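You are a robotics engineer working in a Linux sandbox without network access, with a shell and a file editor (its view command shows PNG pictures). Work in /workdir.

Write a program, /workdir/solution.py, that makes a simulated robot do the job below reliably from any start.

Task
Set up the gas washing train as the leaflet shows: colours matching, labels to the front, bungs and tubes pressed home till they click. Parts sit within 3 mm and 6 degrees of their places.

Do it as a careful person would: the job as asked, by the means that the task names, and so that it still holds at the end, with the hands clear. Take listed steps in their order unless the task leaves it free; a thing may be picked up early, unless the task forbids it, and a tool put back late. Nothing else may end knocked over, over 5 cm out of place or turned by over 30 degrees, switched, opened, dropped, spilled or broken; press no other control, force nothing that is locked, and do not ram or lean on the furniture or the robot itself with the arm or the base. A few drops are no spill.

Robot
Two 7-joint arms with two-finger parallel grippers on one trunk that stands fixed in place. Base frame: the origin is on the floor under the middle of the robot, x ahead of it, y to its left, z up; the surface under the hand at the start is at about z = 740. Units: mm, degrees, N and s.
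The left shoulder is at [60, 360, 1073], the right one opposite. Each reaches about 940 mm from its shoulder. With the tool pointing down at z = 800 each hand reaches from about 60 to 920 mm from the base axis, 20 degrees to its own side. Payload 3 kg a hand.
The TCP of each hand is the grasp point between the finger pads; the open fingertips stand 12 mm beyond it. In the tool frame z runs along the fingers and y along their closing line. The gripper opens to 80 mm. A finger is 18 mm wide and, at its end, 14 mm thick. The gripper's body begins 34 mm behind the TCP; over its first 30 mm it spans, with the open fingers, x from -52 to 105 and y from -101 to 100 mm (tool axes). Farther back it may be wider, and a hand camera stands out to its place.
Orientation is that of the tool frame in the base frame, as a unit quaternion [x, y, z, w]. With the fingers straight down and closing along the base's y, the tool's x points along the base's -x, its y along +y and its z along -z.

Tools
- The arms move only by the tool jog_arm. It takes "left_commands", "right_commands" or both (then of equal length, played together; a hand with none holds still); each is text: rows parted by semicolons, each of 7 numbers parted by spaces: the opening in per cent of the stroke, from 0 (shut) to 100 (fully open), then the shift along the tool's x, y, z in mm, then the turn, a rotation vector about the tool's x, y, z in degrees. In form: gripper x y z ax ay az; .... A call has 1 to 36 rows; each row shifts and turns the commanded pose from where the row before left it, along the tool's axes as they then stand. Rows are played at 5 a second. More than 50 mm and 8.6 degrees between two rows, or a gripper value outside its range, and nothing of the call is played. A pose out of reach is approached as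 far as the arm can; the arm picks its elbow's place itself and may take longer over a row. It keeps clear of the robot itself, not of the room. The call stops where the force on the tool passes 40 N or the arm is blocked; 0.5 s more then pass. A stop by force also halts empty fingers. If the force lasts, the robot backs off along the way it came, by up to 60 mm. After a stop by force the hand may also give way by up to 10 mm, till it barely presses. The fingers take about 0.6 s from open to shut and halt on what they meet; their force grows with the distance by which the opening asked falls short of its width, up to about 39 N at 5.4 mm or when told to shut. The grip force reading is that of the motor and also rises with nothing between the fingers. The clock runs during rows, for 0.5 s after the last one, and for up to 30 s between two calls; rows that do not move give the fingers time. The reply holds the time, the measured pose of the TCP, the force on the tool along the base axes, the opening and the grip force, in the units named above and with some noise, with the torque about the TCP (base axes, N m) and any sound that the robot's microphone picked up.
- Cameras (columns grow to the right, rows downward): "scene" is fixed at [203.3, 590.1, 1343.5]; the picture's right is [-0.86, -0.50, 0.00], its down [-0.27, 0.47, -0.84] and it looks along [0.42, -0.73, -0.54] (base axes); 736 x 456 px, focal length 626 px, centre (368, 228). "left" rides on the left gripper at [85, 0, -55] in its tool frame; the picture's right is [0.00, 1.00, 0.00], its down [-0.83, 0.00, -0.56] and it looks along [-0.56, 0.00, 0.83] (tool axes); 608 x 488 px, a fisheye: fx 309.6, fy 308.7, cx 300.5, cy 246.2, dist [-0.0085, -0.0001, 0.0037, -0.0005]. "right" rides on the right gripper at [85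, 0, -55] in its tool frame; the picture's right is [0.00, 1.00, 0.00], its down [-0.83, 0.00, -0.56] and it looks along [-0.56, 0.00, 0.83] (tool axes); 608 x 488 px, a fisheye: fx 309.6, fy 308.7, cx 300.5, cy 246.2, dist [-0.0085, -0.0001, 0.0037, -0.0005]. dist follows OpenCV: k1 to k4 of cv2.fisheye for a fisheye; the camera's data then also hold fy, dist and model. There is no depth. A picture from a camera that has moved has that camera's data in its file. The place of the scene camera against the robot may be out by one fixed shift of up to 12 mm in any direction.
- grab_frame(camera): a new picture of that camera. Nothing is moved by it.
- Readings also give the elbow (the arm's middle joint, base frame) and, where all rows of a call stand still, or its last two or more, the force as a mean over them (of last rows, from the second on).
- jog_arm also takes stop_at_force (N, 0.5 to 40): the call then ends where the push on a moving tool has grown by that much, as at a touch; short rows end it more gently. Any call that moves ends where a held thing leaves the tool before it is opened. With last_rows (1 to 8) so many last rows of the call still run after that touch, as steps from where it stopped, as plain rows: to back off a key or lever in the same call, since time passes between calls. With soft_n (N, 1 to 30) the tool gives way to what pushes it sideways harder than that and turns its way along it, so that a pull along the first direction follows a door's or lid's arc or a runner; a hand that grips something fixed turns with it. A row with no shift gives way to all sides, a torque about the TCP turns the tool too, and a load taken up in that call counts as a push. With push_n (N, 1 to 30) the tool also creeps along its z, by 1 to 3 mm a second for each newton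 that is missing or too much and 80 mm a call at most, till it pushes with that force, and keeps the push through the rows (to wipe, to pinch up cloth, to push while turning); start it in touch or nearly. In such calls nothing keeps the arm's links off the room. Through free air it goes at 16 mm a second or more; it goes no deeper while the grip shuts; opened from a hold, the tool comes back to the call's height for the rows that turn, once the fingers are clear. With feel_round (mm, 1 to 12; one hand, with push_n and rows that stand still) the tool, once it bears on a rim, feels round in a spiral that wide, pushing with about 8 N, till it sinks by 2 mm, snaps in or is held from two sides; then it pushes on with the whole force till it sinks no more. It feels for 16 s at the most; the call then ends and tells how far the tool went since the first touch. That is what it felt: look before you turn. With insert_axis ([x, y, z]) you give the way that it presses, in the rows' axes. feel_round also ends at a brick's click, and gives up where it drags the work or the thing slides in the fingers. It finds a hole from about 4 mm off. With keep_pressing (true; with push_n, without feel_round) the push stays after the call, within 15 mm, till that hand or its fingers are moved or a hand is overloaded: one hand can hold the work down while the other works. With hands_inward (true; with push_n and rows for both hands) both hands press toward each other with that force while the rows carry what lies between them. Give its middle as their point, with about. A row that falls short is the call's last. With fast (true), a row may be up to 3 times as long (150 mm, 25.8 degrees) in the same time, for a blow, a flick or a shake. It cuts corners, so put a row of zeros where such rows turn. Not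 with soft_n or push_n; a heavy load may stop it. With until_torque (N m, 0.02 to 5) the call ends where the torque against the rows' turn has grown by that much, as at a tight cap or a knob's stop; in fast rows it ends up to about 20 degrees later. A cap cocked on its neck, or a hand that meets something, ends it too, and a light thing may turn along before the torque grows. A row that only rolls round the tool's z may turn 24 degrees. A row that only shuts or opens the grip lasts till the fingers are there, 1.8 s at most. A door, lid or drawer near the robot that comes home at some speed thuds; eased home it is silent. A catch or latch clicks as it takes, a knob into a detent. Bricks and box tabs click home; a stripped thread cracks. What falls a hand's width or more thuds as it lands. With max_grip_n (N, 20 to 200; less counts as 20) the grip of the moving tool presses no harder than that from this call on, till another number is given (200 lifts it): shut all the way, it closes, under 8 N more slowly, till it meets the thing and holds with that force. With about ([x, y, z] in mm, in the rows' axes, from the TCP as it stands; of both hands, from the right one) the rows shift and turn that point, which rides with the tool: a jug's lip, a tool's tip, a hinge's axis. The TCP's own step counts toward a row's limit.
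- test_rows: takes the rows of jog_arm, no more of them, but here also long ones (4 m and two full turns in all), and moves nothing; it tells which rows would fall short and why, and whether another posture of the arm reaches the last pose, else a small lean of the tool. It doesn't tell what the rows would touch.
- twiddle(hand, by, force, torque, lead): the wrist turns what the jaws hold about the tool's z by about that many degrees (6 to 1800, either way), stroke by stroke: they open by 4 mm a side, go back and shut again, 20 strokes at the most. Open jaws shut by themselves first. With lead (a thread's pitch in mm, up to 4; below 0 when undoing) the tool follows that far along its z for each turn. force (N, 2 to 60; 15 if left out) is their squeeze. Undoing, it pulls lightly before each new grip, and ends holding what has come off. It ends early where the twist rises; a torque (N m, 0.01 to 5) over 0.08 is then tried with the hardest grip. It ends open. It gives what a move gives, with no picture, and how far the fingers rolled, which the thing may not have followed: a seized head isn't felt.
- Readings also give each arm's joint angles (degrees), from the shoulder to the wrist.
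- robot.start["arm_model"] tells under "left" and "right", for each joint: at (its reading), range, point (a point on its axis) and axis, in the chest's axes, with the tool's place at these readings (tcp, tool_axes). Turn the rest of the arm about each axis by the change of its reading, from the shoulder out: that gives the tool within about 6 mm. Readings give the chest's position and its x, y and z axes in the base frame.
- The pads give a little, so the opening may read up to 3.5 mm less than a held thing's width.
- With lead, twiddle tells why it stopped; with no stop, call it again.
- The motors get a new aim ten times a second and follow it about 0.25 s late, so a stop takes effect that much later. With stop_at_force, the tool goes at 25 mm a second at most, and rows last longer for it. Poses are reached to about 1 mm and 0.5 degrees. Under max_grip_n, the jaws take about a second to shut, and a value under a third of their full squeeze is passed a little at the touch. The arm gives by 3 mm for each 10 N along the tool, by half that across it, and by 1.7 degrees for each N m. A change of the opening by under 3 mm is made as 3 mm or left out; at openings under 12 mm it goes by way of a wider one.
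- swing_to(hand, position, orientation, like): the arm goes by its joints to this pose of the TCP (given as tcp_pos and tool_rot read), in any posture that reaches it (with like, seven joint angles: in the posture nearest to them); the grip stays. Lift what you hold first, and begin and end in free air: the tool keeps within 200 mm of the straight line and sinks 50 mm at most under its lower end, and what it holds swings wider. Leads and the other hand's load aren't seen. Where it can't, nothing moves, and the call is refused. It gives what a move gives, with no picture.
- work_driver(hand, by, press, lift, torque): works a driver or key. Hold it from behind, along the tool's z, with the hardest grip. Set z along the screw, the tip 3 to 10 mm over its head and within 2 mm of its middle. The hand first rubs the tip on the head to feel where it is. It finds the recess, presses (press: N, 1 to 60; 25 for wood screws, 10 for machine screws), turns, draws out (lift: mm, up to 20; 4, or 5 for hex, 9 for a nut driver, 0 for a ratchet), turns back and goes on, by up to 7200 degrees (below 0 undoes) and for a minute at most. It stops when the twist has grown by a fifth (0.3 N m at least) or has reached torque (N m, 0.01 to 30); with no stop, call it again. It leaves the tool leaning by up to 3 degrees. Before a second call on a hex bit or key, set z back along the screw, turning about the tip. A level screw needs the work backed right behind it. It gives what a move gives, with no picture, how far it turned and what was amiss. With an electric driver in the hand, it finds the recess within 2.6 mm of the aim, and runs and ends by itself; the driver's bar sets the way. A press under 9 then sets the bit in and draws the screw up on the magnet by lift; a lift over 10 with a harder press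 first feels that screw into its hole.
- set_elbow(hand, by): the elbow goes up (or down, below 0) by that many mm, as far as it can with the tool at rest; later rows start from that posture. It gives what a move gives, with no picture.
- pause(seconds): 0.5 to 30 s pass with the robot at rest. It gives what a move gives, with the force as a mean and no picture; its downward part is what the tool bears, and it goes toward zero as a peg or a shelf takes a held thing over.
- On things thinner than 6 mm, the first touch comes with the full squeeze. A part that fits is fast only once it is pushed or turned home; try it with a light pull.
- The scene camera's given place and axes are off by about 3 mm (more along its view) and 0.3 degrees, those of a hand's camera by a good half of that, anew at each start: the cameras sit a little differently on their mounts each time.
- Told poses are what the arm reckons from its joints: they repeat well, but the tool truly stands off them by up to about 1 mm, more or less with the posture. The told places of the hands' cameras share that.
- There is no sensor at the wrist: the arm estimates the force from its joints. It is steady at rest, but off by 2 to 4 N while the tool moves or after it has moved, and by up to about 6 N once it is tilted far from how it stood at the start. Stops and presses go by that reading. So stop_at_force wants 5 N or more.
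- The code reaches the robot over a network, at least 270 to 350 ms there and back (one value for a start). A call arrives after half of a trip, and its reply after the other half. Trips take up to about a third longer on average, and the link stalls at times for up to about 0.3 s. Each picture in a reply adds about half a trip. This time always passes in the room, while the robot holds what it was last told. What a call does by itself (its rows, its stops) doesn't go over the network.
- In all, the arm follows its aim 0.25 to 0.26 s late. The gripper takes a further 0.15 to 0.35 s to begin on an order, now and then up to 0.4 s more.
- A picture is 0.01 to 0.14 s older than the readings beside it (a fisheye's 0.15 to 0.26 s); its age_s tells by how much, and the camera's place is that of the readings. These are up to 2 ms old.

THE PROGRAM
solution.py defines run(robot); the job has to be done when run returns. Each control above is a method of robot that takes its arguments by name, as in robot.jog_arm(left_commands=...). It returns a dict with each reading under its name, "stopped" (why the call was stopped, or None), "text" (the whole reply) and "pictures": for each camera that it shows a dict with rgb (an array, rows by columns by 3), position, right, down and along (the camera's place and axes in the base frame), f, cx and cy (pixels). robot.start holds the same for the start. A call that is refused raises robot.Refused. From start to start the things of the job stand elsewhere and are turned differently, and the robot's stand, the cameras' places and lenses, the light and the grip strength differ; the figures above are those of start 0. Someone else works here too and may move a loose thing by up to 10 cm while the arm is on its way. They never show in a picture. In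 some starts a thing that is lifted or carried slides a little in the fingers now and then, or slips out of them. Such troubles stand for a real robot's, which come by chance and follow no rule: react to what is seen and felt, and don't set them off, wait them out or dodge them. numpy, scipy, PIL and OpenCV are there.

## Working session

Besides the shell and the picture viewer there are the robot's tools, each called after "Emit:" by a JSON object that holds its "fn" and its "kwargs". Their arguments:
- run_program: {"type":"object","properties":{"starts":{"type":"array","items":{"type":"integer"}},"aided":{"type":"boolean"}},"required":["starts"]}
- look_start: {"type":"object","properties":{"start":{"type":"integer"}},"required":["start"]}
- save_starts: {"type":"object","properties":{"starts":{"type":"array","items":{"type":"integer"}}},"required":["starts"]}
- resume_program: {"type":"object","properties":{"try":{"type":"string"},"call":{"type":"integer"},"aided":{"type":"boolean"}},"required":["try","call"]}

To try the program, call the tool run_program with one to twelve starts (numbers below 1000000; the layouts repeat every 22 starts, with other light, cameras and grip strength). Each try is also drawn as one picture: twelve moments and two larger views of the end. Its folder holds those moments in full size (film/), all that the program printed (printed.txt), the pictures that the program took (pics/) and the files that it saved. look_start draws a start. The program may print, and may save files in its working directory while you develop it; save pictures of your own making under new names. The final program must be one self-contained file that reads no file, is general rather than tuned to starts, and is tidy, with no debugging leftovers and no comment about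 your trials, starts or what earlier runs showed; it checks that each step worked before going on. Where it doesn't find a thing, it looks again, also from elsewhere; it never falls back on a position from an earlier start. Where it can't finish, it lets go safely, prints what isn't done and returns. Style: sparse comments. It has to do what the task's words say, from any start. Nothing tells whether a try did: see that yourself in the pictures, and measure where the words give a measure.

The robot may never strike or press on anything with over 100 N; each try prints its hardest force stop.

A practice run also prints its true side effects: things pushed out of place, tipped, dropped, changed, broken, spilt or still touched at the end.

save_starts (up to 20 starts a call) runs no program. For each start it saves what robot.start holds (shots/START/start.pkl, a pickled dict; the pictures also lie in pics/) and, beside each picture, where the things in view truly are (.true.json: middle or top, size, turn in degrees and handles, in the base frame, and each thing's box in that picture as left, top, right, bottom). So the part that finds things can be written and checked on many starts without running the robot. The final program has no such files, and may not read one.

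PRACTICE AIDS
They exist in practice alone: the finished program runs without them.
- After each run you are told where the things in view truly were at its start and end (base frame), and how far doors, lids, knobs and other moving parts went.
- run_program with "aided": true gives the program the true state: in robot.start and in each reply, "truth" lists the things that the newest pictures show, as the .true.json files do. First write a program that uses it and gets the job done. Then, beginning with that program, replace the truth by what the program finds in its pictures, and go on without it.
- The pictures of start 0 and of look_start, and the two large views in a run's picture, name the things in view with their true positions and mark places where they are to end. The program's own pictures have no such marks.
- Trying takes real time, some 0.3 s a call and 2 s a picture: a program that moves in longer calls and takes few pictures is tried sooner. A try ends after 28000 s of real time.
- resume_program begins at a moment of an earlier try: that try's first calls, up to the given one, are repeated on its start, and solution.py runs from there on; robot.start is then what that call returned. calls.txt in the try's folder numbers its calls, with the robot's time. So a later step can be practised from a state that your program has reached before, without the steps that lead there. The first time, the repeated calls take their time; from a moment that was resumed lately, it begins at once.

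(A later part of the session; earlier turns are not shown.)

```bash
cd /workdir && sed -n 1,600p solution.py
```

```text
"""Sets up the gas washing train: bottles, bungs, link tubes, thistle funnel, drying tube."""
import collections
import contextlib
import copy
import functools
import itertools

import cv2
import numpy as np
from scipy import ndimage
from scipy.optimize import least_squares, linear_sum_assignment
from scipy.spatial.transform import Rotation

HANDS = ("left", "right")
COLOURS = ("red", "blue", "yellow")
TABLE = 740.0
X, Y, Z = np.eye(3)


def unit(v):
    return v / np.maximum(np.linalg.norm(v, axis=-1, keepdims=True), 1e-9)


def wrap(angle, period=360.0):
    return (angle + period / 2) % period - period / 2


def heading(angle):
    return np.array([np.cos(np.radians(angle)), np.sin(np.radians(angle)), 0.0])


def bearing(v):
    return float(np.degrees(np.arctan2(v[1], v[0])))


def turn(axis, angle):
    return Rotation.from_rotvec(np.radians(angle) * np.asarray(axis, float)).as_matrix()


def rotvec(matrix):
    return np.degrees(Rotation.from_matrix(matrix).as_rotvec())


def frame(position=(0, 0, 0), rotation=np.eye(3)):
    pose = np.eye(4)
    pose[:3, :3], pose[:3, 3] = rotation, position
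    return pose


def frames(positions, rotations):
    poses = np.tile(np.eye(4), (len(positions), 1, 1))
    poses[:, :3, :3], poses[:, :3, 3] = rotations.as_matrix(), positions
    return poses


def upright(x, y, z, yaw):
    return frame((x, y, z), turn(Z, yaw))


def inverse(pose):
    return frame(-pose[:3, :3].T @ pose[:3, 3], pose[:3, :3].T)


def apply(pose, points):
    return np.asarray(points, float) @ pose[:3, :3].T + pose[:3, 3]


def carried(poses, points):
    """The points at each of the poses."""
    return points @ poses[:, :3, :3].transpose(0, 2, 1) + poses[:, None, :3, 3]


def shifted(pose, offset):
    return frame(pose[:3, 3] + offset, pose[:3, :3])


def raised(poses, height):
    poses = np.array(poses)
    poses[..., 2, 3] += height
    return poses


def nudged(pose, x):
    """The pose moved by x[:3] and turned by the rotation vector x[3:], in its own axes."""
    return pose @ frame(x[:3], Rotation.from_rotvec(np.radians(x[3:6])).as_matrix())


def gap(a, b):
    """Distance and angle between two poses."""
    return np.linalg.norm(a[:3, 3] - b[:3, 3]), np.linalg.norm(rotvec(a[:3, :3].T @ b[:3, :3]))


def lean(pose):
    return float(np.degrees(np.arccos(np.clip(pose[2, 2], -1, 1))))


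def plate(points, half_x, half_y, corner=0.0):
    """Signed distance in the plane from a rectangle with round corners."""
    x, y = np.abs(points[..., 0]) - half_x + corner, np.abs(points[..., 1]) - half_y + corner
    return np.hypot(np.maximum(x, 0), np.maximum(y, 0)) + np.minimum(np.maximum(x, y), 0) - corner


def solid(centre, half, corner=0.0, rotation=np.eye(3)):
    """A box whose upright edges are rounded: a cylinder, if they are rounded all the way."""
    return frame(centre, rotation), np.array(half, float), corner


def distance(shape, points):
    pose, half, corner = shape
    local = (points - pose[:3, 3]) @ pose[:3, :3]
    flat, high = plate(local, half[0], half[1], corner), np.abs(local[..., 2]) - half[2]
    return np.hypot(np.maximum(flat, 0), np.maximum(high, 0)) + np.minimum(np.maximum(flat, high), 0)


# ---------------------------------------------------------------- pictures

DOWN = np.diag([-1.0, 1.0, -1.0])
MOUNT = frame((85, 0, -55), turn(Y, -34.18) @ np.array([Y, -X, Z]).T)
STRENGTHS = {"redness": (1, -1, 0), "blueness": (-1, 0, 1), "yellowness": (0.5, 0.5, -1), "warmth": (1, 0, -1),
             "red fill": (0, -1, 0), "blue fill": (-1, 0, 0), "yellow fill": (0, 0, -1)}
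TINTS = {"red tint": (1, 0.4), "blue tint": (-0.5, 0.5), "yellow tint": (0, -1), "white tint": (-0.5, 0.5)}
KINDS = COLOURS + ("dark", "glint", "wood", "white", "bench", "pale", "foreign")
TABLE_RGB = np.array([94.0, 111.0, 106.0])


def sample(image, pixels):
    flat = np.asarray(pixels, np.float32).reshape(-1, 2)
    flat = np.pad(flat, ((0, -len(flat) % 256), (0, 0))).reshape(-1, 256, 2)
    values = cv2.remap(image, flat, None, cv2.INTER_LINEAR, borderMode=cv2.BORDER_REPLICATE)
    values = values.reshape((-1,) + image.shape[2:])[:int(np.prod(pixels.shape[:-1]))]
    return values.reshape(pixels.shape[:-1] + image.shape[2:])


def white_balance(pictures):
    """Gains that give the bench, which fills most of these pictures, its usual tint."""
    bench = np.median(np.concatenate([p["rgb"][30:330, 120:480].reshape(-1, 3) for p in pictures]), 0)
    return TABLE_RGB / bench


class View:
    """A hand camera's picture with the camera's pose."""

    def __init__(self, picture, pose, opening=80.0, balance=np.ones(3), hand=None, mount=MOUNT):
        self.raw, self.balance = np.ascontiguousarray(picture["rgb"]), np.float32(balance)
        self.pose, self.eye, self.opening, self.hand = pose, pose[:3, 3], opening, hand
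        self.focal = np.array([picture["f"], picture["fy"]])
        self.centre = np.array([picture["cx"], picture["cy"]]) - 0.5
        self.dist = np.asarray(picture["dist"], float)
        self.free = self.free_mask(inverse(mount))
        self.channels = {}

    @property
    def rgb(self):
        return (self.raw * self.balance).astype(np.float32)

    def stretch(self, angle):
        k, a = self.dist, angle * angle
        return 1 + a * (k[0] + a * (k[1] + a * (k[2] + a * k[3])))

    def pixels(self, d):
        r = np.hypot(d[..., 0], d[..., 1]) + 1e-9
        angle = np.minimum(np.arctan2(r, d[..., 2]), 1.6)
        return self.centre + self.focal * d[..., :2] * (angle * self.stretch(angle) / r)[..., None]

    def project(self, points):
        return self.pixels((np.asarray(points, float) - self.eye) @ self.pose[:3, :3])

    def free_mask(self, to_camera):
        """The pixels that show the room and not the gripper or the lens's dark corners."""
        h, w = self.raw.shape[:2]
        mask = np.zeros((h, w), np.uint8)
        cv2.circle(mask, tuple(int(c) for c in self.centre), 318, 255, -1)
        edge = [(19, y, -31) for y in np.linspace(-130, 130, 15)]
        body = np.vstack([self.pixels(apply(to_camera, edge)), [(w, h), (0, h)]])
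        cv2.fillPoly(mask, [body.astype(np.int32)], 0)
        for side in (-1, 1):
            for rings in (((-1, 15.5, 12.5), (-1, 16, -7)), ((7, 16, -5), (14, 29, -24), (5, 29, -36))):
                corners = [(x, side * (self.opening / 2 + y), z)
                           for *ys, z in rings for y in ys for x in (-10.5, 10.5)]
                hull = cv2.convexHull(self.pixels(apply(to_camera, corners)).astype(np.int32))
                cv2.fillConvexPoly(mask, hull, 0)
        mask[[0, 1, -2, -1]] = 0
        mask[:, [0, 1, -2, -1]] = 0
        return mask

    def moved(self, pose):
        """The same picture with the camera's pose given in other axes."""
        view = copy.copy(self)
        view.pose, view.eye = pose, pose[:3, 3]
        return view

    def without(self, solids):
        """The same picture with these solids masked out."""
        view = copy.copy(self)
        view.free = self.free.copy()
        for pose, half, corner in solids:
            rim = np.array([np.clip((half[0] + 2) * heading(a) * (1 if corner == half[0] else 2), -half - 2, half + 2)
                            for a in range(0, 360, 15)])
            points = apply(pose, np.vstack([rim + z * (half[2] + 1) * Z for z in np.linspace(-1, 1, 5)]))
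            cv2.fillConvexPoly(view.free, cv2.convexHull(self.project(points).astype(np.int32)), 0)
        return view

    def shows(self, pixels):
        return sample(self.free, pixels) > 252

    def read(self, name, pixels):
        """A channel's values at these pixels."""
        if name not in self.channels:
            self.channels[name] = np.uint8(255 * extent(self.rgb, name)) if name in KINDS else strength(self.rgb, name)
        return sample(self.channels[name], pixels) / np.float32(255 if name in KINDS else 1)

    def warp(self, name, points):
        """A channel's values at points of the room, and which of these points are in view."""
        pixels = self.project(points)
        return sample(self.rgb, pixels) if name == "rgb" else self.read(name, pixels), self.shows(pixels)


def ramp(value, low, high):
    return np.clip((value - low) / (high - low), 0, 1)


def tints(rgb):
    """How much more red and blue than green each pixel has, and how much blue, all as logarithms."""
    red, green, blue = np.moveaxis(np.log(cv2.GaussianBlur(rgb, (0, 0), 0.7) + 6), 2, 0)
    return red - green, blue - green, blue


def strength(rgb, name):
    """Brightness or the strength of a colour, for finding edges."""
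    if name in STRENGTHS:
        return rgb @ np.float32(STRENGTHS[name]) / 100
    if name in TINTS:
        r, b, _ = tints(rgb)
        return TINTS[name][0] * r + TINTS[name][1] * b
    return np.log((rgb.mean(2) if name == "light" else rgb.min(2) if name == "whiteness" else rgb[..., 2]) + 12)


def extent(rgb, name):
    """How surely each pixel is of a kind, from 0 to 1."""
    if name == "dark":
        light = cv2.GaussianBlur(strength(rgb, "light"), (0, 0), 0.7)
        return ramp(cv2.morphologyEx(light, cv2.MORPH_BLACKHAT, np.ones((15, 15))), 0.08, 0.45)
    if name == "glint":
        pallor = cv2.GaussianBlur(strength(rgb, "pallor"), (0, 0), 1.0)
        return ramp(cv2.morphologyEx(pallor, cv2.MORPH_TOPHAT, np.ones((13, 13))), 0.03, 0.2)
    r, b, blue = tints(rgb)
    if name == "red":
        return ramp(r - 0.7 * np.abs(b), 0.05, 0.6)
    if name == "blue":
        return ramp(np.minimum(b, -r), 0.06, 0.42)
    if name == "yellow":
        return ramp(-b - 1.5 * np.abs(r - 0.1), 0.22, 0.65)
    brown = ramp(-b - 1.5 * r, 0.45, 0.3) * ramp(r + b, 0.3, 0.15)
    if name == "wood":
        return ramp(r, 0.0, 0.12) * ramp(-b, 0.05, 0.18) * brown
    white = ramp(np.hypot(r - 0.02, b + 0.02), 0.24, 0.1)
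    bench = ramp(np.abs(r + 0.2), 0.14, 0.09) * ramp(np.abs(b + 0.03), 0.2, 0.13)
    if name in ("white", "bench"):
        return white if name == "white" else bench
    bare = bench >= min(bench.max(), 0.5)
    if name == "pale":
        return white * ramp(blue - np.median(blue[bare]), -0.1, 0.35)
    unlike_bench = ramp(np.hypot(r - np.median(r[bare]), 0.3 * (b - np.median(b[bare]))), 0.015, 0.085)
    unlike_wood = cv2.morphologyEx(1 - brown * ramp(r - b, 0.31, 0.44), cv2.MORPH_OPEN, np.ones((3, 3)))
    seam = cv2.morphologyEx(np.maximum(1 - unlike_bench, 1 - unlike_wood), cv2.MORPH_CLOSE, np.ones((5, 5)))
    return np.minimum(unlike_bench, np.where(cv2.erode(unlike_wood, np.ones((7, 7))) < 0.5, 1 - seam, 1))


def floor_grid(xs, ys, z):
    return np.stack(np.broadcast_arrays(np.asarray(xs)[:, None], np.asarray(ys)[None, :], z), -1)


# ---------------------------------------------------------------- fitting outlines to edges

def segment(a, b, outward, count, trim=0.12):
    """Points along an edge, its direction, and the direction toward the brighter side."""
    a, b = np.asarray(a, float), np.asarray(b, float)
    points = a + np.linspace(trim, 1 - trim, count)[:, None] * (b - a)
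    return np.stack([points, np.tile(unit(b - a), (count, 1)), np.tile(outward, (count, 1))])


def circle(centre, radius, sign, count, eye):
    """A level circle whose points keep their places toward the eye, however the circle's frame is turned."""
    a = np.radians(bearing(np.subtract(eye, centre)) + (np.arange(count) + 0.5) * 360 / count)
    radial = np.stack([np.cos(a), np.sin(a), 0 * a], 1)
    return np.stack([np.asarray(centre) + radius * radial, np.cross(Z, radial), sign * radial])


def bore(centre, eye, count=14):
    """The dark part of a chamfered hole in a level face as seen from the eye, darker inside."""
    outline = circle((0, 0, 0), 3.05, 1, count, eye - centre)
    points = outline[0] + 0.8 * (eye - centre) / (eye - centre)[2] * (1, 1, 0)
    outline[0] = centre + points * np.minimum(4.2 / np.linalg.norm(points, axis=1, keepdims=True), 1)
    return outline


def rod_outline(a, b, radius_a, radius_b, eye, count=6):
    """The silhouette of a round rod as seen from the eye, brighter inside."""
    axis = unit(b - a)
    side = unit(np.cross(axis, eye - a))
    toward = np.cross(side, axis)
    graze = np.arccos(np.clip(radius_a / ((eye - a) @ toward), 0, 0.99))
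    lines = [segment(a + radius_a * n, b + radius_b * n, -n, count)
             for n in (np.cos(graze) * toward + k * np.sin(graze) * side for k in (-1, 1))]
    for end, radius, out in ((a, radius_a, -axis), (b, radius_b, axis)):
        sweep = np.linspace(-0.8, 0.8, count)[:, None]
        angle = np.pi - sweep * (np.pi - graze) if (eye - end) @ out > 0 else sweep * graze
        radial = np.cos(angle) * toward + np.sin(angle) * side
        lines.append(np.stack([end + radius * radial, np.cross(axis, radial), -unit(radial + out)]))
    return np.concatenate(lines, 1)


def placed(outline, pose):
    return np.stack([apply(pose, outline[0]), outline[1] @ pose[:3, :3].T, outline[2] @ pose[:3, :3].T])


def find_edges(view, name, outline, reach, floor, masked=True):
    """For each outline point, the strongest rise of a channel across it, within reach pixels."""
    points, tangent, outward = outline
    at = view.project(points)
    along = unit(view.project(points + 0.2 * tangent) - at)
    normal = np.stack([-along[:, 1], along[:, 0]], 1)
    normal *= np.sign(((view.project(points + 0.2 * outward) - at) * normal).sum(1))[:, None]
    steps = np.arange(-reach - 1, reach + 1.01, 0.5)
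    line = at[:, None] + steps[None, :, None] * normal[:, None]
    profile = sum(view.read(name, line + w * along[:, None]) for w in (-1, 0, 1)) / 3
    slope = 2 * ndimage.gaussian_filter1d(profile, 1.6, axis=1, order=1)
    best = (slope * np.exp(-0.35 * (steps / reach) ** 2))[:, 2:-2].argmax(1) + 2
    low, peak, high = (slope[np.arange(len(at)), best + k] for k in (-1, 0, 1))
    offset = steps[best] + 0.5 * np.clip(0.5 * (low - high) / np.minimum(low - 2 * peak + high, -1e-9), -1, 1)
    seen = (view.shows(at) if masked else np.ones(len(at), bool)) & np.isfinite(floor)
    good = seen & (peak > floor) & (peak >= 0.97 * np.maximum(low, high))
    return at + offset[:, None] * normal, normal, good, seen


def fit_outline(views, outlines, start, spread, reaches=(8, 4, 2)):
    """Adjusts the numbers x till outlines(x, view), a list of (channel, floor, outline), lie on edges.

    Returns x and the share of the points in view that ended on an edge."""
    def forgive_strays(z):
        on_edge = np.arange(len(z)) < len(z) - len(start)
        return np.where(on_edge, [np.log1p(z), 1 / (1 + z), -1 / (1 + z) ** 2], [z, 1 + 0 * z, 0 * z])

    x, share = np.array(start, float), 0.0
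    for reach in reaches:
        found = [[find_edges(v, name, outline, reach, floor, v.hand is not None)
                  for name, floor, outline in outlines(x, v)] for v in views]

        def misfit(x):
            parts = [((view.project(outline[0][good]) - at[good]) * normal[good]).sum(1)
                     for view, edges in zip(views, found)
                     for (_, _, outline), (at, normal, good, _) in zip(outlines(x, view), edges)]
            return np.concatenate(parts + [0.3 * (x - start) / spread])

        result = least_squares(misfit, x, loss=forgive_strays, f_scale=max(0.4, reach / 5), max_nfev=12)
        seen = sum(edge[3].sum() for edges in found for edge in edges)
        x, share = result.x, (np.abs(result.fun[:-len(x)]) < 0.9).sum() / max(seen, 12)
    return x, share


def calibrate_mount(pictures, opening):
    """The camera's true place on the gripper, from where the black finger pads lie in its pictures."""
    a, b, c, d, e, f = np.array([(8.8, 9.12, 9.72), (8.8, -0.8, 9.39), (8.8, 9.4, -5.43), (8.8, 8.1, -5.83),
                                 (-8.8, 8.42, -5.44), (-8.8, 0.1, -5.47)]) + opening / 2 * Y
    pad = np.concatenate([segment(a, b, Z, 8, 0.15), segment(a, c, Y, 12, 0.15),
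                          segment(d, e, Y, 12, 0.15), segment(e, f, -X, 6, 0.15)], 1)
    pads = np.concatenate([pad, pad * (1, -1, 1)], 1)

    def mount(x):
        return nudged(MOUNT, (x[0], x[1], x[2], 0, 0, x[3]))

    x, share = fit_outline([View(p, MOUNT) for p in pictures],
                           lambda x, _: [("light", 0.04, placed(pads, MOUNT @ inverse(mount(x))))],
                           np.zeros(4), np.array([5, 5, 5, 0.3]), (14, 8, 4, 2))
    return mount(x) if share > 0.6 else MOUNT


# ---------------------------------------------------------------- arms

def tool_rotation(yaw, tilt=(0.0, 0.0, 0.0)):
    """Fingers down, turned by yaw about the vertical, then tilted by a level rotation vector."""
    return Rotation.from_rotvec(np.radians(tilt)).as_matrix() @ turn(Z, yaw) @ DOWN


def yaw_and_tilt(rotation):
    axis = np.cross(-Z, rotation[:, 2])
    tilt = unit(axis) * np.degrees(np.arctan2(np.linalg.norm(axis), -rotation[2, 2]))
    return bearing(Rotation.from_rotvec(-np.radians(tilt)).as_matrix() @ -rotation[:, 0]), tilt


def between(a, b, step, laps=0):
    """Poses from a (left out) to b, no farther apart than step, with laps extra whole turns of the wrist."""
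    (yaw0, tilt0), (yaw1, tilt1) = yaw_and_tilt(a[:3, :3]), yaw_and_tilt(b[:3, :3])
    spin, shift = wrap(yaw1 - yaw0) + 360 * laps, b[:3, 3] - a[:3, 3]
    swing = abs(spin) + np.linalg.norm(tilt1 - tilt0)
    count = int(np.ceil(max(np.linalg.norm(shift) / step, swing / min(step / 1.5, 8), 1)))
    return [frame(a[:3, 3] + s * shift, tool_rotation(yaw0 + s * spin, tilt0 + s * (tilt1 - tilt0)))
            for s in np.arange(1, count + 1) / count]


def through(corners, step):
    return [pose for a, b in zip(corners, corners[1:]) for pose in between(a, b, step)]


class Kinematics:
    def __init__(self, model, chest):
        self.zero = np.array(model["at"])
        self.low, self.high = (np.array(model["range"]) + (5, -5)).T
        self.low[[3, 5]] = 30, 6  # a straight elbow or wrist is singular
        self.points = apply(chest, model["point"])
        self.axes = unit(np.array(model["axis"]) @ chest[:3, :3].T)
        self.tool = chest @ frame(model["tcp"], Rotation.from_matrix(np.array(model["tool_axes"]).T).as_matrix())
        self.shoulder = self.points[0]

    def forward(self, q):
        """Tool poses, joint points and joint axes for rows of joint angles."""
        change = np.radians(q - self.zero)
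        rotation, origin = np.tile(np.eye(3), (len(q), 1, 1)), np.zeros((len(q), 3))
        points, axes = np.empty((2, len(q), 7, 3))
        for j, (point, axis) in enumerate(zip(self.points, self.axes)):
            points[:, j], axes[:, j] = origin + rotation @ point, rotation @ axis
            k, a = np.cross(np.eye(3), axis), change[:, j, None, None]
            rotation = rotation @ (np.eye(3) + np.sin(a) * k + (1 - np.cos(a)) * (k @ k))
            origin = points[:, j] - rotation @ point
        poses = np.tile(np.eye(4), (len(q), 1, 1))
        poses[:, :3, :3], poses[:, :3, 3] = rotation @ self.tool[:3, :3], origin + rotation @ self.tool[:3, 3]
        return poses, points, axes

    def seeds(self, poses):
        wrist = poses[:, :3, 3] - 200 * poses[:, :3, 2] - self.shoulder
        q = np.tile([0.0, 25, 0, 105, 0, 50, 0], (len(poses), 1))
        q[:, 0] = np.degrees(np.arctan2(wrist[:, 1], wrist[:, 0])) * self.axes[0, 2]
        now = self.forward(q)[0]
        left = np.einsum("nji,njk->nik", now[:, :3, :3], poses[:, :3, :3])
        spin = np.degrees(np.arctan2(left[:, 1, 0] - left[:, 0, 1], left[:, 0, 0] + left[:, 1, 1]))
        middle = (self.low[6] + self.high[6]) / 2
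        q[:, 6] = middle + wrap(spin * np.sign(self.axes[6] @ self.tool[:3, 2]) - middle)
        return q

    def step(self, poses, q, wish):
        """Joint angles nearer to the poses by the least change from the wished one, and how far off q was."""
        now, points, axes = self.forward(q)
        spin = Rotation.from_matrix(poses[:, :3, :3] @ now[:, :3, :3].transpose(0, 2, 1)).as_rotvec()
        error = np.hstack([(poses[:, :3, 3] - now[:, :3, 3]) / 300, spin])
        jac = np.concatenate([np.cross(axes, now[:, None, :3, 3] - points) / 300, axes], 2).transpose(0, 2, 1)
        need = error - np.einsum("nij,nj->ni", jac, wish)
        gram = jac @ jac.transpose(0, 2, 1) + 1e-3 * np.eye(6)
        move = wish + np.einsum("nij,ni->nj", jac, np.linalg.solve(gram, need[..., None])[..., 0])
        move /= np.maximum(np.abs(move).max(1, keepdims=True) / 0.35, 1)
        return np.clip(q + np.degrees(move), self.low, self.high), np.linalg.norm(error, axis=1)

    def solve(self, poses, q=None, rounds=22):
        """Joint angles with the elbow up for each pose, and how awkward they are (inf: out of reach)."""
        poses = np.asarray(poses)
        q = self.seeds(poses) if q is None else np.array(q, float)
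        for k in range(rounds):
            q, error = self.step(poses, q, np.radians(q) * (0, 0, -0.3, 0, 0, 0, 0) * (k < rounds - 4))
        margin = np.minimum(q - self.low, self.high - q)
        cost = (ramp(margin, np.array([15, 15, 15, 22, 15, 18, 12]), 0) ** 2).sum(1) + (q[:, 4] / 90) ** 2
        return q, np.where(error < 0.004, cost, np.inf)

    def follow(self, q, path):
        """The joint angles along a path if the elbow is kept up; None if the arm can't follow it."""
        rows = [np.array(q, float)]
        for pose in path[1::2] + path[-1:]:
            q, cost = self.solve([pose], rows[-1:], 8)
            if not np.isfinite(cost[0]):
                return None
            rows.append(q[0])
        return np.array(rows)

    def drift(self, q, path):
        """The joint angles along a path as the arm picks them itself, and how far they swing the elbow sideways."""
        rows = [np.array([q], float)]
        for pose in path:
            rows.append(self.step(pose[None], rows[-1], np.zeros((1, 7)))[0])
        points = self.forward(np.vstack(rows))[1] - self.shoulder
        return np.vstack(rows), np.abs((points[:, 3] * unit(np.cross(Z, points[:, 4]))).sum(1))


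class Arm:
    def __init__(self, robot, name, readings):
        self.robot, self.name, self.readings = robot, name, readings
        self.side = 1 if name == "left" else -1
        start = robot.start
        self.kinematics = Kinematics(start["arm_model"][name],
                                     frame(start["chest position"], np.array(start["chest axes"]).T))
        self.aim = self.pose
        self.opening = 80.0 if self.width > 78 else self.width
        self.mount, self.balance, self.offsets = MOUNT, np.ones(3), []
        self.heard, self.popped = "", False

    @property
    def pose(self):
        rotation = Rotation.from_quat(self.readings[self.name + "_tool_rot"]).as_matrix()
        return frame(self.readings[self.name + "_tcp_pos"], rotation)

    @property
    def width(self):
        return self.readings[self.name + "_width"]

    @property
    def joints(self):
        return np.array(self.readings[self.name + "_joint angles"])

    @property
    def force(self):
        return np.array(self.readings[self.name + "_contact_force"])

    def note(self, reply):
        self.readings.update(reply)
        self.heard += " " + str(reply.get("heard") or "")
        self.popped |= "pop" in self.heard
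        return reply.get("stopped")

    def play(self, path, **options):
        """Moves through the poses, one a row. Returns why the move was stopped, or None."""
        while path:
            path = between(self.aim, path[0], 48)[:-1] + path
            rows, poses, path = [], [self.aim] + path[:36], path[36:]
            for a, b in zip(poses, poses[1:]):
                step = inverse(a) @ b
                values = [self.opening / 0.8, *step[:3, 3], *rotvec(step[:3, :3])]
                rows.append(" ".join(f"{v:.3f}" for v in values))
            try:
                stopped = self.note(self.robot.jog_arm(**{self.name + "_commands": ";".join(rows)}, **options))
            except self.robot.Refused as refusal:
                return str(refusal)
            self.track(poses, stopped or "push_n" in options)
            if stopped:
                return stopped
        return None

    def track(self, poses, cut_short):
        """Keeps the estimate of the commanded pose, from which the next rows start, in step with the arm."""
        now, aim = self.pose, poses[-1]
        distance, angle = gap(now, aim)
        if cut_short or distance > 3 or angle > 1.5:
            nearest = min(poses, key=lambda pose: sum(gap(pose, now)))
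            self.aim = frame(now[:3, 3], (nearest if gap(nearest, now)[1] < 1 else now)[:3, :3])
        elif gap(poses[0], aim)[0] > 1:
            error = inverse(aim) @ now
            self.aim = nudged(aim, np.r_[0.4 * error[:3, 3], 0.15 * rotvec(error[:3, :3])])
        else:
            self.aim = aim

    def sweep(self, path, room):
        """Plays a path through free air, raising the elbow again where it drifts aside or runs out of room."""
        while path:
            q, sway = self.kinematics.drift(self.joints, path)
            astray = (sway > 70) | ((sway > 12) & (room(q) < 0))
            count = min(max(np.argmax(np.r_[astray[1:], True]), 3), len(path))
            stopped = self.play(path[:count])
            if stopped:
                return stopped
            path = path[count:]
            if path or astray[count] or sway[count] > 45:
                self.raise_elbow()
        return None

    def raise_elbow(self):
        q, cost = self.kinematics.solve([self.aim], [self.joints])
        if np.isfinite(cost[0]):
            with contextlib.suppress(self.robot.Refused):
                self.note(self.robot.swing_to(hand=self.name, position=self.aim[:3, 3].tolist(), like=q[0].tolist(),
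                                              orientation=Rotation.from_matrix(self.aim[:3, :3]).as_quat().tolist()))

    def move(self, pose, step=35.0, **options):
        return self.play(between(self.aim, pose, step), **options)

    def settle(self, pose, point):
        """Takes out most of what is left of the error at a point of the tool's frame."""
        miss = apply(pose, point) - apply(self.pose, point)
        if np.linalg.norm(miss) > 0.6:
            self.play([shifted(self.aim, 0.7 * miss)])

    def rest(self, rows=3, **options):
        return self.play([self.aim] * rows, **options)

    def grip(self, opening, **options):
        was_holding = self.opening == 0
        self.opening = float(np.clip(opening, 0, 80))
        self.rest(3, **options)
        if was_holding and gap(self.aim, self.pose)[0] > 1:
            self.aim = frame(self.pose[:3, 3], self.aim[:3, :3])

    def picture(self):
        picture = self.robot.grab_frame(camera=self.name)["pictures"][self.name]
        u, _, vt = np.linalg.svd(np.array([picture["right"], picture["down"], picture["along"]], float).T)
        tool = frame(picture["position"], u @ vt) @ inverse(MOUNT)
        self.offsets.append(np.r_[(self.pose - tool)[:3, 3], rotvec(self.pose[:3, :3] @ tool[:3, :3].T)])
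        return dict(picture, tool=tool)

    def view(self, picture=None):
        """A view whose pose agrees with the arm's readings, which stand off the pictures' data by a steady bit."""
        picture = picture or self.picture()
        offset, tool = np.median(self.offsets, 0), picture["tool"]
        tool = frame(tool[:3, 3] + offset[:3], Rotation.from_rotvec(np.radians(offset[3:])).as_matrix() @ tool[:3, :3])
        return View(picture, tool @ self.mount, self.width, self.balance, self.name, self.mount)
```

```bash
cd /workdir && sed -n 1845,2333p solution.py
```

```text
                        if spare >= most:
                            return path
        return best


# ---------------------------------------------------------------- the job

SURVEY = ((480, 330, 0), (480, 90, 0), (660, 70, 0), (660, 330, 0), (790, 290, -80), (780, 110, -130), (600, 330, -125))
TRIES = ((0, 0), (1.4, 0), (-1.4, 0), (0, 1.3), (0, -1.3), (0, 0), (2.7, 0), (-2.7, 0), (1.4, 1.4), (1.4, -1.4))


class Trouble(Exception):
    pass


class Job:
    def __init__(self, robot):
        readings = dict(robot.start)
        self.arms = [Arm(robot, name, readings) for name in HANDS]
        self.parts = parts_list()
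        self.bench = self.planner = None
        self.held = self.way_back = None
        self.close_views = {}

    # ---- moving and looking

    def outline(self, arm):
        """The points of the hand and of what it holds."""
        load = part_points(self.held.part, inverse(self.held.grasp)) if self.held and self.held.arm is arm else []
        return hand_points(max(arm.width, arm.opening)) + load

    def sweep(self, arm, path):
        """Plays a path through free air; with a load in short stretches, to check on it."""
        solids = self.planner.solids(arm) if self.planner else [solid((600, -740, 1000), (900, 200, 900))]
        stretch = 4 if self.held else len(path)
        for first in range(0, len(path), stretch):
            stopped = arm.sweep(path[first:first + stretch], lambda q: Planner.link_room(arm, q, solids))
            self.check_hold(stopped)
            if stopped:
                raise Trouble("the arm was stopped on its way")

    def travel(self, arm, target):
        path = self.planner.route(arm, arm.aim, target, self.outline(arm))
        if path is None:
            raise Trouble("no clear way")
        self.sweep(arm, path)
        if gap(arm.pose, target)[0] > 6:
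            self.sweep(arm, between(arm.aim, target, 10))
        if gap(arm.pose, target)[0] > 6:
            raise Trouble("the arm fell short")

    def beginning_with(self, arm):
        return sorted(self.arms, key=lambda other: other is not arm)

    def park(self, arms):
        for arm in arms:
            if gap(arm.pose, parked(arm))[0] > 10:
                self.travel(arm, parked(arm))

    def look(self, arm, pose, part=None, shift=0 * Z):
        """Pictures from both sides of a tool pose, shifted if that can be; from higher up where there is no room."""
        across = unit(pose[:3, 1] * (1, 1, 0))
        across *= 1 if across @ (arm.aim - pose)[:3, 3] > 0 else -1
        solids, views = self.planner.solids(arm), []
        for side in (1, -1):
            poses = np.array([shifted(pose, share * shift + side * reach * across + rise * Z) for share in (1, 0)
                              for reach, rise in ((38, 0), (38, 25), (20, 0), (38, 55), (20, 55), (30, 95), (0, 0))])
            free = clearance(solids, poses, self.outline(arm)) > 5
            free &= np.isfinite(self.planner.arm_cost(arm, poses, solids))
            clear = self.planner.in_sight(part, (poses @ arm.mount)[:, :3, 3]) if part else 0
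            self.travel(arm, poses[np.argmax(free * (1 + clear))] if free.any() else pose)
            views.append(arm.view())
        return views

    def survey(self, inward):
        """Takes pictures of the whole bench from high above it with both hands."""
        views = []
        for arm in self.arms:
            pictures, arm.opening = [], 80.0
            poses = [frame((x - inward, arm.side * (y - inward), 990), tool_rotation(arm.side * yaw))
                     for x, y, yaw in SURVEY]
            for pose in poses + [parked(arm)]:
                with contextlib.suppress(Trouble):
                    self.sweep(arm, between(arm.aim, pose, 45))
                pictures += [arm.picture()] if len(pictures) < len(poses) else []
            if self.bench is None:
                arm.mount, arm.balance = calibrate_mount(pictures[:3], arm.width), white_balance(pictures[:2])
            views += [arm.view(picture) for picture in pictures]
        return views

    def search(self):
        """Finds the bench's fittings and all loose parts anew; looks from elsewhere too while any is missing."""
        views = []
        for inward in (0, 45):
            views += self.survey(inward)
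            self.bench = Bench(views, self.bench and self.bench.tray)
            loose = [part for part in self.parts if not part.done]
            for part in loose:
                part.pose, part.fallen = part.find(views, self.bench), False
            doubtful = [part for part in loose if part.pose is None or part.last_seen is not None]
            for k, part in enumerate(doubtful):
                part.find_anyhow(views, Planner(self.arms, self.bench, self.parts).solids(None, *doubtful[k:]))
            if all(part.pose is not None for part in self.parts):
                break
        for part in self.parts:
            if part.pose is not None and part.first_seen is None:
                part.first_seen = part.pose, views
        self.bench.note_clutter(views, self.parts)
        for view in views + [view for part in doubtful if part.first_seen for view in part.first_seen[1]]:
            view.channels.clear()
        self.planner = Planner(self.arms, self.bench, self.parts)

    def begin(self):
        for arm in self.arms:
            arm.move(parked(arm), 45)
        self.search()

    # ---- taking hold

    def locate(self, part, views, shift):
        """Measures where the part is from close by. Returns whether it is turned about as was thought.

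        If it doesn't show from close by, but a new search finds it in the same place, that search holds."""
        before, twins = part.pose, part.twins if len(views) == 2 else [np.eye(3)]
        views = list(itertools.compress(views, self.planner.in_sight(part, [view.eye for view in views])))
        if not views:
            return True
        if part.fallen:
            pose, score = part.refit_fallen(views, self.planner.solids(None, part), before, twins)
            there = score > part.sure
        else:
            pose, share = part.refit(views)
            there = share > 0.25 and part.shown(views[-1], pose) > 0.18
        place = apply(before, part.anchor)
        if not there or np.linalg.norm(apply(pose, part.anchor) - place) > shift:
            if any(np.linalg.norm(place - other) < 3 for other in part.missed):
                return True
            part.missed.append(place)
            raise Trouble(f"the {part.name} isn't where it was")
        part.pose = pose
        return not part.fallen or gap(pose, before)[1] < 25

    def take(self, move):
        """Lifts the part. Returns False, having touched nothing, if a close look calls for another move."""
        arm, part, grasp = move.arm, move.part, move.grasp
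        self.park(self.beginning_with(arm)[1:])
        views, self.close_views = self.close_views.get(part), {}
        if views is None:
            arm.opening = 80.0
            inward = np.clip(-part.pose[:3, :3] @ grasp[:3, 3] * (1, 1, 0), -65, 65)
            views = self.look(arm, above(part.pose @ grasp), part, inward)
            if not self.locate(part, views, 30) or not self.planner.still_free(move):
                self.close_views = {part: views}
                return False
        arm.grip(move.width + move.slack)
        self.travel(arm, above(part.pose @ grasp))
        if arm.move(backed(part.pose @ grasp), 5, stop_at_force=12):
            raise Trouble(f"the hand met something over the {part.name}")
        views.append(arm.view())
        self.locate(part, views, 5)
        if arm.move(part.pose @ grasp, 4, stop_at_force=9):
            if gap(arm.pose, part.pose @ grasp)[0] > 3:
                raise Trouble(f"the hand met something at the {part.name}")
            arm.play([raised(arm.aim, 1)])
        miss = inverse(part.pose @ grasp) @ arm.pose
        grasp = nudged(grasp, np.r_[miss[:3, 3], rotvec(miss[:3, :3])] * (1, 0, 1, 0, 1, 0))  # the pads centre the part
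        arm.grip(0)
        if not max(move.width - 8, 2) < arm.width < move.width + 5:
            raise Trouble(f"the fingers missed the {part.name}")
        way_out = [frame(shift) @ arm.aim for shift in [0 * Z] + self.planner.way_out(part)]
        self.held = move._replace(grasp=grasp, width=arm.width)
        part.pose = part.last_seen = None
        self.way_back = [tool @ inverse(grasp) for tool in way_out[::-1]]
        stopped = arm.play(through(way_out, 5), stop_at_force=14)
        self.check_hold(stopped)
        if stopped:
            raise Trouble(f"the {part.name} doesn't come free")
        return True

    def check_hold(self, stopped=None):
        held = self.held
        if held and ("left the tool" in (stopped or "") or abs(held.arm.width - held.width) > held.part.give):
            held.arm.rest()
            if held.arm.width < 2:
                self.held = None
                raise Trouble(f"the {held.part.name} slipped out")
            self.held = held._replace(width=held.arm.width)
            raise Trouble(f"the {held.part.name} slid in the fingers")

    def check_grasp(self, views, more=lambda pose, view: [], adopt=True):
        """Measures how the part sits in the fingers. A measure that isn't adopted only helps with the part's turn."""
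        held, views = self.held, [view.moved(self.held.arm.mount) for view in views]
        grasp, share = held.part.fit_held(views, held.grasp, more)
        if isinstance(held.part, Tube) and share < (0.6 if held.part.fallen else 0.4):
            starts = [raised(held.grasp, slide) for slide in (4, 8, 13)]
            if held.part.fallen:
                starts += [nudged(held.grasp, x) for x in np.r_[np.eye(6), -np.eye(6)] * (3, 1, 3, 6, 6, 6)]
            other = max((held.part.fit_held(views, start, more) for start in starts), key=lambda fit: fit[1])
            grasp, share = other if other[1] > max(share + 0.12, 0.42) else (grasp, share)
        if not isinstance(held.part, Tube) and (share < 0.5 or gap(grasp, held.grasp)[0] > (4 if adopt else 2.2)):
            raise Trouble(f"the {held.part.name} slid in the fingers")
        if not adopt:
            grasp = upright(0, 0, 0, rotvec((grasp @ inverse(held.grasp))[:3, :3])[2] / 2) @ held.grasp
        if share > 0.3:
            self.held = held._replace(grasp=grasp)

    def let_go(self, pose):
        arm, part = self.held.arm, self.held.part
        opening, self.held, part.pose = self.held.width + 11, None, pose
        arm.grip(opening)
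        arm.play(between(arm.aim, backed(arm.aim), 6) + between(backed(arm.aim), above(arm.aim), 20))

    # ---- putting down and fitting

    def lower(self, arm, home, bottom, catches, force=7):
        """Goes down to a height over the tool pose home, slowly where a touch is due. Returns the height reached."""
        top = height = arm.pose[2, 3] - home[2, 3]
        path = []
        while height > bottom:
            height -= 1.2 if any(-3 < height - catch < 6 for catch in catches) else 4
            path.append(raised(arm.aim, height - top))
        self.check_hold(arm.play(path, stop_at_force=force))
        return arm.pose[2, 3] - home[2, 3]

    def put_down(self):
        arm, part, goal = self.held.arm, self.held.part, self.held.goal
        self.travel(arm, raised(goal @ self.held.grasp, 25))
        self.lower(arm, goal @ self.held.grasp, -8, (0,))
        self.let_go(None if part.fallen else goal)
        part.shifts += 1
        part.fallen = isinstance(part, (Link, DryingTube))
        if part.fallen:
            part.doubt(goal[:3, 3])

    def slide(self):
        arm = self.held.arm
        arm.play(between(arm.aim, self.held.goal @ self.held.grasp, 10), stop_at_force=15)
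        self.let_go(None)

    def swivel(self):
        """Stands a link that is held by its leg on its tip, and turns the hand more upright about it."""
        arm, part, grasp = self.held.arm, self.held.part, self.held.grasp
        grasps = [part.swivelled(grasp[None], share)[0] for share in np.linspace(0, 1, 10)]
        if gap(grasp, grasps[-1])[1] > 1:
            stand = self.planner.stand(self.held)
            self.travel(arm, raised(stand @ grasp, 25))
            self.lower(arm, stand @ grasp, -8, (0,))
            pressed = raised(arm.aim, -4) @ inverse(grasp)
            self.held, self.way_back = self.held._replace(grasp=grasps[-1]), [raised(stand, 25), stand]
            path = [pressed @ g for g in grasps] + [raised(pressed @ grasps[-1], z) for z in (0, 6, 30)]
            self.check_hold(arm.play(path))

    def seat(self, views):
        """Where the held part goes, as these views show it."""
        arm, part, goal = self.held.arm, self.held.part, self.held.goal
        others = [shape for p in self.parts if p.done and isinstance(p, Tube) for shape in p.solids_at(p.pose)]
        to_part = inverse(self.held.grasp @ arm.mount)
        views = [view.without(part.solids_at(view.pose @ to_part) + others) for view in views]
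        home = part.home(self.bench.tray, views)
        if part.round or part.fallen:
            return shifted(goal, apply(home, part.tip) - apply(goal, part.tip))
        return home

    def sight_tip(self, home):
        """Holds a tube's tip in front of the bung's bare top, and measures both in one picture."""
        arm, part, bung = self.held.arm, self.held.part, self.held.part.seats[-1][0]
        tool = raised(home @ self.held.grasp, part.catches[0] + 12)
        eye, tip = apply(tool, arm.mount[:3, 3]), apply(raised(home, part.catches[0] + 12), part.tip)
        behind = eye + (tip - eye) * (eye[2] - bung.pose[2, 3]) / (eye[2] - tip[2])
        spots = apply(bung.pose, [r * heading(a) for r in (11, 13) for a in range(0, 360, 15)])
        trails = spots[:, None] + np.arange(-3, 13, 1.5)[:, None] * unit((behind - eye) * (1, 1, 0))
        poses = np.array([shifted(tool, spot - behind) for spot in spots])
        solids = self.planner.solids(arm)
        room = clearance(solids, poses, self.outline(arm), 4)
        room -= np.minimum(self.planner.arm_cost(arm, poses, solids), 30)
        score = (bung.bare(apply(inverse(bung.pose), trails), 3.5) * np.linspace(2, 1, trails.shape[1])).sum(1)
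        self.travel(arm, poses[np.argmax(score + 2 * room)])
        view = arm.view()
        top = arm.mount @ inverse(view.pose) @ bung.pose
        for with_end in (False, True):
            self.check_grasp([view], functools.partial(part.tip_outlines, top=top, with_end=with_end))
        return self.seat([view])

    def line_up(self, beyond, aside):
        """Brings the held part just over its opening, or a little off it as the camera sees it. Returns its home."""
        arm, part, goal = self.held.arm, self.held.part, self.held.goal
        views = self.look(arm, raised(goal @ self.held.grasp, part.hover))
        self.check_grasp(views)
        home = self.seat(views)
        if isinstance(part, Tube):
            for _ in range(3):
                before, home = self.held.grasp, self.sight_tip(home)
                if np.linalg.norm(apply(inverse(before), part.tip) - apply(inverse(self.held.grasp), part.tip)) < 4:
                    break
        else:
            self.travel(arm, raised(home @ self.held.grasp, part.catches[0] + 11))
            self.check_grasp([arm.view()], adopt=False)
        sight = unit((apply(home, part.tip) - apply(home @ self.held.grasp, arm.mount[:3, 3])) * (1, 1, 0))
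        tool = raised(shifted(home, beyond * sight + aside * np.cross(Z, sight)) @ self.held.grasp, part.catches[0] + 6)
        arm.move(tool, 6)
        arm.settle(tool, apply(inverse(self.held.grasp), part.tip))
        return home

    def insert(self, home):
        """Lowers the part into its opening. Returns how high over its home it came to rest."""
        arm, part = self.held.arm, self.held.part
        tool, bottom = home @ self.held.grasp, self.held.goal[2, 3] - home[2, 3] - 1.5
        height = self.lower(arm, tool, bottom, part.catches + (0,))
        if height > 6 and isinstance(part, Bottle):
            arm.rest(5, push_n=10, feel_round=4, insert_axis=(-arm.aim[2, :3]).tolist())
        rubs = part.entered < height < part.catches[0] - 8 and not part.fallen
        if height > bottom + 4.5 and (isinstance(part, Bottle) or part.round or rubs):
            height = self.lower(arm, tool, bottom, part.catches + (0,), 12)
        return height

    @staticmethod
    def press(arm, unloaded, most, firm=0):
        """Presses down till it clicks and the force is firm. Returns the height reached."""
        start = arm.aim
        while arm.force[2] - unloaded[2] < (firm if "snap" in arm.heard else most) and gap(start, arm.aim)[0] < 55:
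            if arm.move(raised(arm.aim, -1.4), 0.7):
                break
        lowest = arm.pose[2, 3]
        arm.move(raised(arm.aim, max(arm.force[2] - unloaded[2], 0) / 2.6), 3)
        return lowest

    def push(self, arm, part, home):
        """Presses the part down with the shut fingertips. Returns how high over its home it stays."""
        self.park(self.beginning_with(arm)[1:])
        arm.grip(0)
        arm.heard, start = "", part.pose[2, 3] - home[2, 3] + 14
        for spot in part.crown[:1 if part.done else None]:
            tool = self.planner.touching(arm, part, home @ frame(spot))
            self.travel(arm, raised(tool, start))
            unloaded = arm.force
            height = self.lower(arm, tool, -5, part.catches + (1,))
            if -4 < height < 8 or not isinstance(part, Tube):
                height = self.press(arm, unloaded, 33, part.firm) - tool[2, 3]
            arm.move(raised(tool, start), 6)
            if "snap" in arm.heard or not -4 < height < 8:
                break
        arm.move(raised(arm.aim, HOVER), 20)
        return height

    def push_home(self, arm, part):
        """Finishes a part that stands in its opening, with either hand; forgets where it is if it isn't there."""
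        home, height = part.home(self.bench.tray), np.inf
        for arm in self.beginning_with(arm):
            try:
                height = self.push(arm, part, home)
                break
            except Trouble:
                self.clear_away(arm)
        if abs(height) < 4 and "snap" not in arm.heard and not part.done:
            print(f"The {part.name} is down but didn't click.")
        part.done |= abs(height) < 4
        part.pose = home if part.done else raised(home, height) if isinstance(part, Bung) and 0 < height < 20 else None

    def fit(self):
        arm, part = self.held.arm, self.held.part
        hanging = isinstance(part, Link) and part.fallen
        self.swivel()
        for offset in TRIES:
            home = self.line_up(*part.leeway * np.array(offset))
            arm.heard, unloaded = "", arm.force
            height = self.insert(home)
            if height < part.entered + 30 * hanging:
                break
            arm.move(raised(arm.aim, part.catches[0] + 15 - height), 4, stop_at_force=14)
        else:
            raise Trouble(f"the {part.name} doesn't go in")
        if hanging:
            return self.let_go(None)
        if not isinstance(part, (Bottle, Link)):
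            self.press(arm, unloaded, 30)
        part.done = isinstance(part, Bottle) or not isinstance(part, Link) and "snap" in arm.heard
        self.let_go(home if part.done else raised(home, height))
        return None if part.done else self.push_home(arm, part)

    # ---- the whole job

    def put_back(self):
        """Takes the held part back the way it came, with room for how far it may have slid; else sets it down below.

        A link that is well into its seat is left hanging there."""
        arm, part, way = self.held.arm, self.held.part, [pose @ self.held.grasp for pose in self.way_back]
        depth = 0
        if self.held.fitting:
            x, y, z = apply(arm.pose @ inverse(self.held.grasp), part.tip) - apply(part.home(self.bench.tray), part.tip)
            depth = (part.catches[0] - z) * (np.hypot(x, y) < 10)
        if isinstance(part, Link) and depth > 20:
            self.let_go(None)
        elif min(gap(arm.pose, pose)[0] for pose in through(way, 2)) > 4:
            self.held = self.held._replace(grasp=raised(self.held.grasp, 30))
            try:
                arm.move(raised(arm.aim, 35 + max(depth, 0)), 5, stop_at_force=14)
                self.travel(arm, raised(way[0], 30))
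            except Trouble:
                way = [frame((*arm.aim[:2, 3], way[-1][2, 3]), arm.aim[:3, :3])]
        if self.held:
            ahead = [pose for pose in way if pose[2, 3] < arm.aim[2, 3] + 1]
            arm.play(through([arm.aim] + ahead + [raised(way[-1], -3)], 2.5), stop_at_force=8)
            self.let_go(None)

    def clear_away(self, arm):
        """Puts down what the hand holds and takes it out of the way."""
        if self.held:
            self.put_back()
        for _ in range(3):
            with contextlib.suppress(Trouble):
                if gap(arm.pose, parked(arm))[0] > 10:
                    arm.grip(max(arm.width + 10, arm.opening))
                    arm.move(above(arm.aim), 8, stop_at_force=14)
                return self.park([arm])
        return None

    def carry_out(self, move):
        """Makes the move. Where it fails or leaves a part in doubt, clears the hands away and looks at everything."""
        part = move.part
        try:
            if move.fitting and isinstance(part, Link) and np.less(gap(part.pose, move.goal), (26, 3)).all():
                self.push_home(move.arm, part)
            elif self.take(move):
                (self.fit if move.fitting else self.slide if isinstance(part, Rack) else self.put_down)()
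            if part.pose is not None:
                return
        except Trouble as trouble:
            print(f"{trouble}: looking again.")
            part.failures.append(move)
        if self.held:
            self.put_back()
        part.doubt(move.arm.pose[:3, 3])
        for arm in self.beginning_with(move.arm):
            self.clear_away(arm)
        self.search()

    def next_move(self, part):
        """The next move for the part; if there is none, looks for it and all else once more, however it may lie."""
        move = part.pose is not None and self.planner.next_move(part)
        if not move:
            if part.pose is not None:
                part.doubt(part.pose[:3, 3])
            for arm in self.arms:
                self.clear_away(arm)
            self.search()
            move = part.pose is not None and (self.planner.next_move(part) or self.planner.make_way(part))
        return move

    def work(self):
        self.begin()
        rack = self.bench.rack
        for part in self.parts[1:]:
            for _ in range(4):
                move = part.pose is not None and not part.shifts and self.planner.early_move(part)
                if not move:
                    break
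                self.carry_out(move)
        for part in 2 * self.parts:
            if part.done or not all(seat.done for seat, _ in part.seats):
                continue
            for _ in range(12):
                move = not part.done and self.next_move(part)
                if not move:
                    break
                self.carry_out(move)
        if any(arm.popped for arm in self.arms):
            for part in self.parts:
                if part.done and isinstance(part, Tube):
                    self.push_home(self.arms[int(part.pose[1, 3] < 0)], part)
        for _ in range(3):
            move = gap(self.bench.rack, rack)[0] > 20 and self.planner.slide(rack)
            if move:
                self.carry_out(move)

    def end(self):
        for part in self.parts:
            if not part.done:
                print(f"The {part.name} isn't in place.")
        for arm in self.beginning_with(self.held and self.held.arm) if self.planner else ():
            self.clear_away(arm)


def run(robot):
    job = Job(robot)
    try:
        job.work()
    except Exception as error:  # whatever went wrong, nothing is to stay in the hands
        print(f"Can't go on: {error!r}")
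    job.end()
```

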